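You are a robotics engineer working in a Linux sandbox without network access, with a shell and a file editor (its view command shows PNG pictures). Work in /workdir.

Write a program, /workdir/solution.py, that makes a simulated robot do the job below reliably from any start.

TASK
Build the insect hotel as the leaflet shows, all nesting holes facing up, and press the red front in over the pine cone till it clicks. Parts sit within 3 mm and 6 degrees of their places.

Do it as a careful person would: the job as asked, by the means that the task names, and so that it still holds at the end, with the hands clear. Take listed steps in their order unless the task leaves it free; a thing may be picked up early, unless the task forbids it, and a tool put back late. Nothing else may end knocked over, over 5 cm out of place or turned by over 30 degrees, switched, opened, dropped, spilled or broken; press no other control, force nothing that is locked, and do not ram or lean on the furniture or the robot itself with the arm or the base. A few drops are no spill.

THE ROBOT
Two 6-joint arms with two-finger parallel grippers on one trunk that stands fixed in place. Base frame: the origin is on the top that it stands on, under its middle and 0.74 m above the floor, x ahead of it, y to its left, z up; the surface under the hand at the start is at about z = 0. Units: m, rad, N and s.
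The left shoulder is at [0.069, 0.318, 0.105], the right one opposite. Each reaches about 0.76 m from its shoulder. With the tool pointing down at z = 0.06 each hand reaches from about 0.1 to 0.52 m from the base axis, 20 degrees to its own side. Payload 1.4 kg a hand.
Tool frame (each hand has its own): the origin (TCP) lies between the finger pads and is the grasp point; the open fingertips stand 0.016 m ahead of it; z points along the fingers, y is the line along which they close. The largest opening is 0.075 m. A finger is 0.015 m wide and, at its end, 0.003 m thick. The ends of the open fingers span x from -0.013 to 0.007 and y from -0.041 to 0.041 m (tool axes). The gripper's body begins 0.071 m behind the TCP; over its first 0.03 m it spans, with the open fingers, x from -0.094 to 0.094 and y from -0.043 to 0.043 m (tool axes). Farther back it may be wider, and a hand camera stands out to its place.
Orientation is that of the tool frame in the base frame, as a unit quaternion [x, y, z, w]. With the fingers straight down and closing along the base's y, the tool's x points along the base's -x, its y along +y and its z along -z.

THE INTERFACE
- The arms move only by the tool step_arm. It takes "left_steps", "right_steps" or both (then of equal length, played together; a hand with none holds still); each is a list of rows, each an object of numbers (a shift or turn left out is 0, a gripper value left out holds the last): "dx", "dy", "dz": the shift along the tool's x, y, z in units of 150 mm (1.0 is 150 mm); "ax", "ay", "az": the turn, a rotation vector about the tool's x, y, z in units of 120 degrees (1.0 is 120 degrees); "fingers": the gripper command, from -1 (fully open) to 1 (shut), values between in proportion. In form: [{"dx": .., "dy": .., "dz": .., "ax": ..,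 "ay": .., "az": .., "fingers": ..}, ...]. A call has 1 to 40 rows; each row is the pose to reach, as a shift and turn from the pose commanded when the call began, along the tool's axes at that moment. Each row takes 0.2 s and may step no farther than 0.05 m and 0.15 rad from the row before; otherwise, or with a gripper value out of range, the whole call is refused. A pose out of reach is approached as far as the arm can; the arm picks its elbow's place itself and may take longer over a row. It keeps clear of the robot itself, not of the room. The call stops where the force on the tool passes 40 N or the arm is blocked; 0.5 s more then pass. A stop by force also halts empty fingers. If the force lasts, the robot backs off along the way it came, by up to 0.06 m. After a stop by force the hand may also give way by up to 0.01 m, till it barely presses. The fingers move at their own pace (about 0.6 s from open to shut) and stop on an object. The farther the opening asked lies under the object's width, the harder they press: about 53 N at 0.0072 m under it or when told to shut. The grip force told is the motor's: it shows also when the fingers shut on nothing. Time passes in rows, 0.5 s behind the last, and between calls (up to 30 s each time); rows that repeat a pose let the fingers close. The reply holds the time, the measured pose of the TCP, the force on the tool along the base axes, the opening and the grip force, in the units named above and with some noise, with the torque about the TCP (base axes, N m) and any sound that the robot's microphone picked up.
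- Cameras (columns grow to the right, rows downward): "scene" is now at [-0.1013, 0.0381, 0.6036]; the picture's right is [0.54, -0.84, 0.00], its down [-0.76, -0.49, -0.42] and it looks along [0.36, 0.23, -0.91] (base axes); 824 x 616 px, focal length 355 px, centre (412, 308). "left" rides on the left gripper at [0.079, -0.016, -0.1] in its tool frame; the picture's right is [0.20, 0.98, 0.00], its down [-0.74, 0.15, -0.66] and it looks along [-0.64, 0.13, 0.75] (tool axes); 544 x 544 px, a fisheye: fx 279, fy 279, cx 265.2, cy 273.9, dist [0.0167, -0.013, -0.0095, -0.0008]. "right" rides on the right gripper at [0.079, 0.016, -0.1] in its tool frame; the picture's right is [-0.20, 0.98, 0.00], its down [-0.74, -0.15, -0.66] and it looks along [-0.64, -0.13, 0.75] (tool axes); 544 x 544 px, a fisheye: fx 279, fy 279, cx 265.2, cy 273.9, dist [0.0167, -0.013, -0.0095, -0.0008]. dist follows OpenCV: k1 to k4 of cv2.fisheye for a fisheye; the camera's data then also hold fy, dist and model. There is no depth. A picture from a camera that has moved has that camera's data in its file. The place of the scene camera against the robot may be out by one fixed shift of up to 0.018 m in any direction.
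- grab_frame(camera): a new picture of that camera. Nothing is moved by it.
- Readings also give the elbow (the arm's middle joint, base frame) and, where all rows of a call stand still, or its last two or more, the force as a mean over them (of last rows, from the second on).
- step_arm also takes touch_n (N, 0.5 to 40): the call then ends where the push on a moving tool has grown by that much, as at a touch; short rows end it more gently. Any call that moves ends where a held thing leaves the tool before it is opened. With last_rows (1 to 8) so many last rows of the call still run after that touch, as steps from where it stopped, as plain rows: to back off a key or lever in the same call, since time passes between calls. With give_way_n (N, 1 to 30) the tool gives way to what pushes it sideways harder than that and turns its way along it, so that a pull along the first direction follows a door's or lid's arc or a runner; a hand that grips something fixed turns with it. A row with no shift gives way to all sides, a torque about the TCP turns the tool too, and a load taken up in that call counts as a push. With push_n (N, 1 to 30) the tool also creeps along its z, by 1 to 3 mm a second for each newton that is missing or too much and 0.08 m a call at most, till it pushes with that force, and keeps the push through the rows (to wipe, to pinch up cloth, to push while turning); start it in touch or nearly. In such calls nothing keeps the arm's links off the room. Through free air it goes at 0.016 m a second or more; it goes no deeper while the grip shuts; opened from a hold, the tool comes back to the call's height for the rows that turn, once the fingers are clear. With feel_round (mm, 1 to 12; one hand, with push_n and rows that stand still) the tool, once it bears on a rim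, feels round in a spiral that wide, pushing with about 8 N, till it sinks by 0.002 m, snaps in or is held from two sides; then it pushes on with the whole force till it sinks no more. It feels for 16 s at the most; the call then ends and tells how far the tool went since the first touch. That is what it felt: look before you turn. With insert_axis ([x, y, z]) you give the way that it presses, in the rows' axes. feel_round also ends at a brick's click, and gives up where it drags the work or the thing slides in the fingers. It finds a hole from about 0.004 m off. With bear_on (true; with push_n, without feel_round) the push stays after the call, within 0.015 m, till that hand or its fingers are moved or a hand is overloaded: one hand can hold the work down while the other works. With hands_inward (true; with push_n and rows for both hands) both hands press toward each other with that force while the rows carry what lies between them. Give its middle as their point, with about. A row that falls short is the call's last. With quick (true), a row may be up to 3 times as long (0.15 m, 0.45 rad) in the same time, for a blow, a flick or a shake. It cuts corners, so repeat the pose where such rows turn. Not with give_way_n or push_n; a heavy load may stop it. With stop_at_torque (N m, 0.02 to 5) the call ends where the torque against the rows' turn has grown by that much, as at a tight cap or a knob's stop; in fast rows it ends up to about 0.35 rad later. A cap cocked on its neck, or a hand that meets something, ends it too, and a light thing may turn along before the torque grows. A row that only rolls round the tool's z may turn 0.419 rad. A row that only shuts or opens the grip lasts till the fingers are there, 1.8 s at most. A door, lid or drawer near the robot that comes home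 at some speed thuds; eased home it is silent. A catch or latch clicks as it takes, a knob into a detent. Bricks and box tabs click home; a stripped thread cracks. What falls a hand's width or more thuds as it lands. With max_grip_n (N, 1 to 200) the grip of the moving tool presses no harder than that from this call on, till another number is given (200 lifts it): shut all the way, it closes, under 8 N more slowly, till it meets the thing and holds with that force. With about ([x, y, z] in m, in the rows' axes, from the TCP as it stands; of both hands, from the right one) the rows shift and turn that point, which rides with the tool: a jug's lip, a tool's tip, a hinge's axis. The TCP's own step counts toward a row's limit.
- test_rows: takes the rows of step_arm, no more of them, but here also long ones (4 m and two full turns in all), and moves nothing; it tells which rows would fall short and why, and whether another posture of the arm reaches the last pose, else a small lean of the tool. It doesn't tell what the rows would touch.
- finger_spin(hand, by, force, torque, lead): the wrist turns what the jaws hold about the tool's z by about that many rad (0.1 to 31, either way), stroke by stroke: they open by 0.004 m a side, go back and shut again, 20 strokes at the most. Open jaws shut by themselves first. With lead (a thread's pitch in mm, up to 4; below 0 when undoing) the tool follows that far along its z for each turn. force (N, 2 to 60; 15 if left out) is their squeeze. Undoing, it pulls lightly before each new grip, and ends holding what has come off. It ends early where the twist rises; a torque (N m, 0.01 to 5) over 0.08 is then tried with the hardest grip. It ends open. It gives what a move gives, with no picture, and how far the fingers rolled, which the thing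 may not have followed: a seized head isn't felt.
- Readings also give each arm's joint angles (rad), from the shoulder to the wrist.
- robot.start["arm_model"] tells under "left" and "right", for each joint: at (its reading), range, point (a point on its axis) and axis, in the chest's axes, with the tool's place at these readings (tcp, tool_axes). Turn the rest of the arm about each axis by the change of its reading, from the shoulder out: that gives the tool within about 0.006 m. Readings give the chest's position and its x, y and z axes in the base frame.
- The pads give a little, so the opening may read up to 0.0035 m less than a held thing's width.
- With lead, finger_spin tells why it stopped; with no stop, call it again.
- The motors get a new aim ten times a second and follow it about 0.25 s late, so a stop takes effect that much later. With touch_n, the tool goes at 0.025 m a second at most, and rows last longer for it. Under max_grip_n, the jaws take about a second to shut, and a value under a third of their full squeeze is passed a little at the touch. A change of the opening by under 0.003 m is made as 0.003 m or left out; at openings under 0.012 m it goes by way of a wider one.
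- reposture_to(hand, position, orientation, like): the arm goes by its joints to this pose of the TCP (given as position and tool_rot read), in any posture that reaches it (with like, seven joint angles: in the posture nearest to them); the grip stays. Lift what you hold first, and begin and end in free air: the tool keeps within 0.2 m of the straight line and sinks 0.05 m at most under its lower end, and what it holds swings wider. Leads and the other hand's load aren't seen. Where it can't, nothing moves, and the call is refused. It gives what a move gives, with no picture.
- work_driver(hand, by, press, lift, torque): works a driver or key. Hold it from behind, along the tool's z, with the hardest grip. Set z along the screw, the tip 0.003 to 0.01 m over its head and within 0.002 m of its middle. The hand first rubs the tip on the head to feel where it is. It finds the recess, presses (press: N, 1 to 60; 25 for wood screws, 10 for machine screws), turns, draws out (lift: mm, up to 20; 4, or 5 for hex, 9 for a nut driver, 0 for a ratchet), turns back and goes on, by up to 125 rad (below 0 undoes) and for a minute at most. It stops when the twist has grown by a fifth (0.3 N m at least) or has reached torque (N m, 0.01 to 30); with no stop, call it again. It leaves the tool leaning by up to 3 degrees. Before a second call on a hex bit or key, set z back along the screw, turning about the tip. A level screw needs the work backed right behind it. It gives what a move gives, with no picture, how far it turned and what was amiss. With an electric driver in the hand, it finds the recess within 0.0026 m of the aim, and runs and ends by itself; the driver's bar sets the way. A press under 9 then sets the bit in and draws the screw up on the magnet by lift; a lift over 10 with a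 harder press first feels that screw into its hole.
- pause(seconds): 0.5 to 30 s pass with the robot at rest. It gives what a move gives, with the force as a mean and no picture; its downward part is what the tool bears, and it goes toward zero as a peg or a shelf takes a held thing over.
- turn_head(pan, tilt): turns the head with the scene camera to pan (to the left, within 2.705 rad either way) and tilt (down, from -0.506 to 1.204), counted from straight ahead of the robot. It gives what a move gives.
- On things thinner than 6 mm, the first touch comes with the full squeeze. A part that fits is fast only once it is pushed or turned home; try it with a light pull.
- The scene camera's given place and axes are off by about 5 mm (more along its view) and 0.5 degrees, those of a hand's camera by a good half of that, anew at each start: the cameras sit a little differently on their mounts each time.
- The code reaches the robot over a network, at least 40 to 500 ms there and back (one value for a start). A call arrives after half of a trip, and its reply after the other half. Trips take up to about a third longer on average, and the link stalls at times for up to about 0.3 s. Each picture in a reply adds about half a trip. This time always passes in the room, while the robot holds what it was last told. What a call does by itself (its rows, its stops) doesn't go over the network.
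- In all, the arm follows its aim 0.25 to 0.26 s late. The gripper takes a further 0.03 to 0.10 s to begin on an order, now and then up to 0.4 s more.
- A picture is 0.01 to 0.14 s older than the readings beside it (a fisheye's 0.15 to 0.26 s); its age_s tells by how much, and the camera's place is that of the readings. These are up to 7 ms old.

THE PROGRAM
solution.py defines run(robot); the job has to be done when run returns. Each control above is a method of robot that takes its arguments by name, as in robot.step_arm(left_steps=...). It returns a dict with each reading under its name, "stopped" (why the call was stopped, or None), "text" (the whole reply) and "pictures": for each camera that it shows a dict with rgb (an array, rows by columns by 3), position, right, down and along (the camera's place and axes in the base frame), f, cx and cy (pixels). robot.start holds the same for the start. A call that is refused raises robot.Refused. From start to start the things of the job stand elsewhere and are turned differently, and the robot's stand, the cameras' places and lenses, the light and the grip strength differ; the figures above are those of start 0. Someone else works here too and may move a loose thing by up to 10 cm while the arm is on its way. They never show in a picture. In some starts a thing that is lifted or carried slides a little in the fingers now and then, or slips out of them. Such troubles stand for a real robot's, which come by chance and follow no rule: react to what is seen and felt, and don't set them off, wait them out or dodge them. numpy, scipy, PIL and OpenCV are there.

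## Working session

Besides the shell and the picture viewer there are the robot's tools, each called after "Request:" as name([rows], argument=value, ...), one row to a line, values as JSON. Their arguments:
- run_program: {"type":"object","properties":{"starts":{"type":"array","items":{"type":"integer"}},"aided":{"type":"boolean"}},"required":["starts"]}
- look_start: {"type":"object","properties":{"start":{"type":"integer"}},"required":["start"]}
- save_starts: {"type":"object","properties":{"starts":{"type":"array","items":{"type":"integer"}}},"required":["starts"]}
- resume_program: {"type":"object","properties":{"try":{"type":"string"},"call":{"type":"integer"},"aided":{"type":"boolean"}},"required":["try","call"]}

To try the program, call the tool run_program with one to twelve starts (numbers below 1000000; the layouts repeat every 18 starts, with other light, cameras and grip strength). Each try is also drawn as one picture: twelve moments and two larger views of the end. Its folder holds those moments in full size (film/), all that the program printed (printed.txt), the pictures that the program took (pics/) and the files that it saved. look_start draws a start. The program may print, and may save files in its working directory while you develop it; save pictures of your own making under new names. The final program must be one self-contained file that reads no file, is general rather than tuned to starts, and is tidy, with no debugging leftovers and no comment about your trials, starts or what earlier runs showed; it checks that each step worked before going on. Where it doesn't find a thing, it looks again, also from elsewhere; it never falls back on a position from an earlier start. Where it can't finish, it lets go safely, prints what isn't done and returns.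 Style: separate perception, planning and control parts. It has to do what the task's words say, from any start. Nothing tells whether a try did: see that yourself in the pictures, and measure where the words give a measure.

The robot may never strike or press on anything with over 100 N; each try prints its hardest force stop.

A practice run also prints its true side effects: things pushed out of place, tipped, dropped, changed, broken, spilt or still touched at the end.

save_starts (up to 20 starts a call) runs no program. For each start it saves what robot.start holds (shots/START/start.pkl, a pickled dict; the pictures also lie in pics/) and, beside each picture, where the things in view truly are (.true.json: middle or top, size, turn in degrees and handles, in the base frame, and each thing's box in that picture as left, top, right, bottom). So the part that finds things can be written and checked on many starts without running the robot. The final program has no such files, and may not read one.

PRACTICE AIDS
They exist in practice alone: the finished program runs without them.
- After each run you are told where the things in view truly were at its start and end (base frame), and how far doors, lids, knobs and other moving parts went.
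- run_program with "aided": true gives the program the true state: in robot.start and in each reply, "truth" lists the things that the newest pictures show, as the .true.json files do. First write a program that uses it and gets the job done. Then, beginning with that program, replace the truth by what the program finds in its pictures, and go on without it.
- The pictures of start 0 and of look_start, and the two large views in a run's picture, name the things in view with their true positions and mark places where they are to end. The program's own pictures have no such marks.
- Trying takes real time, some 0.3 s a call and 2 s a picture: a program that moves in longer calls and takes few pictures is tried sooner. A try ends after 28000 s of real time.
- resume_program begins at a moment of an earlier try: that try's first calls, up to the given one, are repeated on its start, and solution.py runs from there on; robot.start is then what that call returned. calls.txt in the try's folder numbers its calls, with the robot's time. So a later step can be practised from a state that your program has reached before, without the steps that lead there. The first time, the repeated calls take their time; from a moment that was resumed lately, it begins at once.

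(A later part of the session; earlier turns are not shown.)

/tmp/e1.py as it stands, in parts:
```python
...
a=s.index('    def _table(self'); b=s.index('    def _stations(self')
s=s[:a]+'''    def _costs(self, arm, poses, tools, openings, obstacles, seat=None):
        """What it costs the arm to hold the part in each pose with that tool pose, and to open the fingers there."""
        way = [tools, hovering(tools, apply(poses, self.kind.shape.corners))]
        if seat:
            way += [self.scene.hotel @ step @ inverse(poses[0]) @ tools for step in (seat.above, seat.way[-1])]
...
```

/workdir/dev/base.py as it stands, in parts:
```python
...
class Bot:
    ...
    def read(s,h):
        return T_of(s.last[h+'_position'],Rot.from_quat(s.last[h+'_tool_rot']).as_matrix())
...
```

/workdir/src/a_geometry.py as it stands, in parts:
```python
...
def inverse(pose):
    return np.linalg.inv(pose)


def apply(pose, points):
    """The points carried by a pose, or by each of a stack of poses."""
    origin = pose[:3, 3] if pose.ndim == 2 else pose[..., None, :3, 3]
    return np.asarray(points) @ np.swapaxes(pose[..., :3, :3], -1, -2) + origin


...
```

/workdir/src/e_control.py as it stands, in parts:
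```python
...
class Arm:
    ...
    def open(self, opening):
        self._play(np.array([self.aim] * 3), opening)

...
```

```bash
cd /workdir
cat > dev/cone10.py <<'E'
exec(open('/workdir/dev/lib.py').read())
nan=np.nan
def cycles(run=34):
  for d in sorted(glob.glob('/workdir/runs/%03d_start*'%run)):
    cur={}
    for l in open(d+'/cone.txt'):
        r=eval(l); r={k:(np.array(v) if isinstance(v,list) else v) for k,v in r.items()}; r['dir']=d
        if r['tag']=='closely': cur={}
        if r['tag']=='top':
            cur.setdefault('top',[]).append(r)
            if len(cur['top'])==2: yield d,cur; cur={}
        else: cur.setdefault(r['tag'],r) if r['tag']=='shut' else cur.update({r['tag']:r})
if __name__=='__main__':
  f=lambda a:'%5.1f %5.1f'%tuple(a[:2]*1e3)
  print('            table t-b | shut t-b  | above t-b z | in t-b      | in b-want | free-in | end | hotel shift')
  for d,c in cycles():
    if 'closely' not in c: continue
    tb=lambda r:r['true']-apply(inverse(r['jig']),r['pose'][:3,3]); tf=lambda r:r['true']-apply(inverse(r['found']),r['pose'][:3,3])
    i=c['in']; print(d[-3:],i['arm'][0],'|',f(tb(c['closely'])),'|',f(tb(c['shut'])),'|',f(tf(c['above'])),'%4.1f'%(tf(c['above'])[2]*1e3),'|',f(tf(i)),'%4.1f'%(tf(i)[2]*1e3),'|',f(apply(inverse(i['found']),i['pose'][:3,3])-[.096,0,0]),'z%4.1f'%(i['true'][2]*1e3-40.5),'|',f(c['free']['true']-i['true']),'|',f(c['free']['true']-[.096,0,0]),'|',f((inverse(i['jig'])@i['hotel'])[:3,3]),c['above']['tilt'],i['tilt'],c['free']['tilt'])
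E
python dev/cone10.py; grep -hE "MISHAP" runs/034_*/log.txt | cut -c11-70 | sort | uniq -c
```

```text
            table t-b | shut t-b  | above t-b z | in t-b      | in b-want | free-in | end | hotel shift
130 l |  -0.2   1.4 |  -0.2   1.7 |   0.8   0.0 -0.3 |   0.5   0.9  0.5 |  -0.5   0.1 z10.5 |   0.0  -1.0 |  -0.0  -0.0 |   0.5  -0.9 0 0 0
130 l |  -2.6   1.2 |  -2.6   0.8 |  -0.3   0.3  2.0 |  -0.7  -0.6  1.5 |   0.7  -0.4 z14.5 |  -3.0   2.0 |  -3.0   1.0 |   1.7  -0.2 0 1 0
130 l |  -2.0   1.3 |  -1.9   1.1 |   0.3  -0.6  2.2 |   0.2  -0.7  1.6 |   0.8  -0.3 z14.5 |   1.0   1.0 |   2.0  -0.0 |   2.5  -0.0 0 1 0
130 l |   0.0  -1.0 |   0.1   0.8 |   2.9  -0.1  2.0 |   3.3  -0.3  1.1 |   0.7   0.3 z14.5 |   1.0   0.0 |   5.0  -0.0 |   3.4  -0.0 1 1 0
131 l |  -0.3   2.6 |  -0.5   2.6 |  -2.1   0.6  2.1 |  -2.4   0.2  2.1 |  -0.6  -0.2 z15.5 |   0.0   0.0 |  -3.0   0.0 |  -0.3  -0.0 0 1 0
131 l |  -0.2   1.5 |   0.3   1.3 |  -0.7   0.6  1.1 |  -1.1  -0.1  0.8 |  -0.9  -0.9 z14.5 |   2.0  -1.0 |  -0.0  -2.0 |   0.2   0.2 0 1 0
131 l |  -0.2   0.5 |  -0.2  -0.2 |   0.6  -0.6  2.0 |   1.5  -0.2  2.0 |  -0.5  -0.8 z15.5 |   4.0  -1.0 |   5.0  -2.0 |   1.2   0.0 1 1 0
132 r |   0.3   1.0 |   0.4   1.6 |   0.4  -0.6 -5.6 |   1.8  -0.6 -7.5 |   1.2  -0.4 z 5.5 |   3.0   0.0 |   6.0  -1.0 |   1.6  -1.3 2 3 0
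133 l |   1.2   0.7 |   1.2   0.3 |  -0.6   0.4  0.8 |  -0.2  -0.5  0.4 |   0.2   0.5 z13.5 |   1.0   0.0 |   1.0   0.0 |  -0.7   0.1 0 1 0
133 l |   1.5  -1.1 |   1.5  -0.6 |   0.5  -0.4  0.4 |   0.5  -0.1  0.8 |  -0.5   0.1 z13.5 |   1.0  -1.0 |   1.0  -1.0 |   0.7   0.6 0 0 0
133 l |   1.9  -0.6 |   0.9  -0.5 |   0.2  -0.3  1.3 |   1.1  -0.7  1.0 |  -0.1  -0.3 z14.5 |   4.0   0.0 |   5.0  -1.0 |   1.6   0.8 4 4 0
134 l |   0.9   1.9 |   1.2   2.1 |  -1.3  -0.0  1.1 |  -0.8  -0.5  1.1 |   0.8   0.5 z14.5 |   3.0   2.0 |   3.0   2.0 |  -1.0   0.7 0 1 0
135 l |   1.2   0.8 |   2.2   1.0 |   1.3   0.4  1.3 |   1.6   0.9  1.7 |  -0.6  -0.9 z15.5 |   3.0   2.0 |   4.0   2.0 |   0.4   0.8 0 1 0
136 r |  -0.8   1.1 |  -1.4   1.1 |   2.0   0.1 -1.4 |   2.1  -0.6 -0.2 |   0.9  -0.4 z13.5 |   1.0   0.0 |   4.0  -1.0 |   2.6  -1.4 1 1 0
137 l |  -0.3   0.8 |  -0.2   0.7 |  -0.0   0.6  1.0 |  -0.0   0.5  1.0 |   1.0  -0.5 z14.5 |   0.0  -1.0 |   1.0  -1.0 |   0.1  -0.3 0 1 0
137 l |  -0.7   1.1 |  -1.3   1.4 |  -1.0  -0.3  1.7 |  -1.5   0.2  1.9 |  -0.5  -0.2 z15.5 |   1.0   0.0 |  -1.0  -0.0 |   1.1  -0.2 0 1 0
137 l |  -0.2  -2.5 |  -0.0  -2.3 |   0.1   0.0  2.2 |   0.8   0.1  2.6 |   0.2  -0.1 z15.5 |   0.0   0.0 |   1.0  -0.0 |   2.3  -0.2 1 1 0
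137 l |  -0.3   1.3 |  -0.8   1.6 |   1.5  -0.1  2.3 |   1.1  -0.3  3.0 |  -0.1  -0.7 z15.5 |   0.0   0.0 |   1.0  -1.0 |   3.0   0.1 0 0 0
137 l |  -0.7   1.0 |  -0.8   1.5 |   1.5  -0.6  1.4 |   1.4  -0.4  2.4 |  -0.4  -0.6 z15.5 |   0.0   0.0 |   1.0  -1.0 |   3.6  -0.2 0 0 0
138 l |  -0.9   1.1 |  -0.0   0.9 |  -0.5   0.5  1.6 |   0.2   1.5  1.3 |  -0.2  -1.5 z15.5 |   0.0   0.0 |  -0.0  -0.0 |  -0.0  -0.3 0 1 0
138 l |  -2.4   1.0 |  -2.2   0.7 |  -1.2   0.8  2.3 |  -1.0   0.9  3.3 |   0.0  -0.9 z17.5 |   2.0   0.0 |   1.0  -0.0 |   0.9   0.0 0 1 0
144 l |   0.5   0.6 |  -0.1   0.7 |   1.8   0.6 -0.5 |   1.6  -1.4 -0.4 |  -0.6  -0.6 z12.5 |   0.0   0.0 |   1.0  -2.0 |   0.5  -0.4 1 1 0
      2 MISHAP a part isn't where it was
     27 MISHAP no plan for pine cone
      2 MISHAP the fingers didn't close on the pine cone
      2 MISHAP x8 the fingers didn't close on the pine cone
      7 MISHAP x8 the fingers don't get down to the pine cone
```

```bash
cd /workdir; ls runs | tail -15; wc src/*.py
```

```text
08:53 run 025 = full aided 72..81 (bak/src_run025)
10:15 025: boards TOPPLE at upright stations 6/25 (before touch put_down 2/56) -> main failure; 76,78,81
10:45 solution.py = stub for resume 025_start81 call 498 (release steps); rebuild after
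11:12 027: after opening, tool sinks 3.5 mm (stored press) -> finger lands on the KEY top (only 2-4 mm below tips) = likely topple cause
11:20 028 confirms: relax before opening keeps board up -> Arm.relax in put_down DONE. next: 78 stops at 539/573, 81 no aside leg, 76 hotel displaced
11:30 board insertion: 3/22 legs stuck on rim (3 tries each), regrasp fixes; maybe yaw error >10 mrad (idea: yaw wiggle / vary yaw per try)
025_72: real slide of board under-measured by edge-on in-hand fit (scene view as 2nd view would help); regrasp recovered
11:40 done: scoop start pose checked, board way deeper + yaw wiggle. scoop coverage 79% (dev/t6.py); idea if time: shove primitive. next: run 029 = UNAIDED dev build 82..91
run 029 (unaided dev, 82..91): 8/10; 82 failed at tubes, 84 at 3rd block (tilted on mat edge)
029_84: endless false 'forget' of far tubes via scene view -> need alarm memory. 029_82: tube slid 17 mm (seen in hand!), then fell INTO hotel cell; finder doesn't look there
12:55 done: scene cam registered once, alarms, regrip after big slide (depth_of_grip). next: finder inside hotel (029_82 calls 110-150)
13:05 written find_in_the_hotel (dev/t8.py)
13:10 find_in_the_hotel works on 82. dev/final.py RUN = sheet of last hotel pictures (from pics/)
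13:20 dev/final.py RUN [k-th last] written
029's 8 successes verified visually
15:15 board in-hand: keep unmoved fit if turn >35 mrad gains <0.06
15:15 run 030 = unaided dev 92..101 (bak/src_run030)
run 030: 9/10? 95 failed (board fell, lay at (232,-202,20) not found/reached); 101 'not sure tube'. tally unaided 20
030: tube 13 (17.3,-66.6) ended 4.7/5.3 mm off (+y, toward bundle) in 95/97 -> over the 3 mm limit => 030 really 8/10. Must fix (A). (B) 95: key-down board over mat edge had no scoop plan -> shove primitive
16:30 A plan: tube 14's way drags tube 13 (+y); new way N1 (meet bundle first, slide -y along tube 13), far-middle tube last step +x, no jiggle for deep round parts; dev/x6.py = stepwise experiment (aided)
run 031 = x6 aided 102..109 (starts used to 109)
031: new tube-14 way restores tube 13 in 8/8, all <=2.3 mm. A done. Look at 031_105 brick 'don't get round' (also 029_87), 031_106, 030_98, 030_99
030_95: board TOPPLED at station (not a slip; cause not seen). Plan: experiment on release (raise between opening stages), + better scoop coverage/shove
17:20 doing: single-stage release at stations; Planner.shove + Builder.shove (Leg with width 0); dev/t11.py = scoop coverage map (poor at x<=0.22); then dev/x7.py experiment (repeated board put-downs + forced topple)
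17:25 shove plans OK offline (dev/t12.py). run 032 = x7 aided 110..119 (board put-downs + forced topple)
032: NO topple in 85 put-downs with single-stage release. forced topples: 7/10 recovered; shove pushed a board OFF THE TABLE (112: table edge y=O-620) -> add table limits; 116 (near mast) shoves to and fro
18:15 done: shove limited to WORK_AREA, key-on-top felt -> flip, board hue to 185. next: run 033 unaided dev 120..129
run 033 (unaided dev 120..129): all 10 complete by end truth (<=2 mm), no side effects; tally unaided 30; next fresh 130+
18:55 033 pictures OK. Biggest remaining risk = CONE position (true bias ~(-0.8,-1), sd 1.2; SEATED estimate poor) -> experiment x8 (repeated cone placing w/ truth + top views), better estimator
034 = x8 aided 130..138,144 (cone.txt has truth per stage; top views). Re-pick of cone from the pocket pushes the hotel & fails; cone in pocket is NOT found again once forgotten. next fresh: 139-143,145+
033_start125
033_start126
033_start127
033_start128
033_start129
034_start130
034_start131
034_start132
034_start133
034_start134
034_start135
034_start136
034_start137
034_start138
034_start144
   278   1564  12463 src/a_geometry.py
   276   2652  17175 src/b_kit.py
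   230   1341  11847 src/c1_view.py
    79    443   3906 src/c2_calibration.py
   156    925   7569 src/c3_scene.py
   233   1693  14685 src/c4_finder.py
   168   1172   9779 src/d1_room.py
   215   1563  12835 src/d2_planner.py
   151    756   7341 src/e_control.py
   313   1870  17375 src/f1_workshop.py
   340   1799  17061 src/f2_builder.py
  2439  15778 132036 total
```

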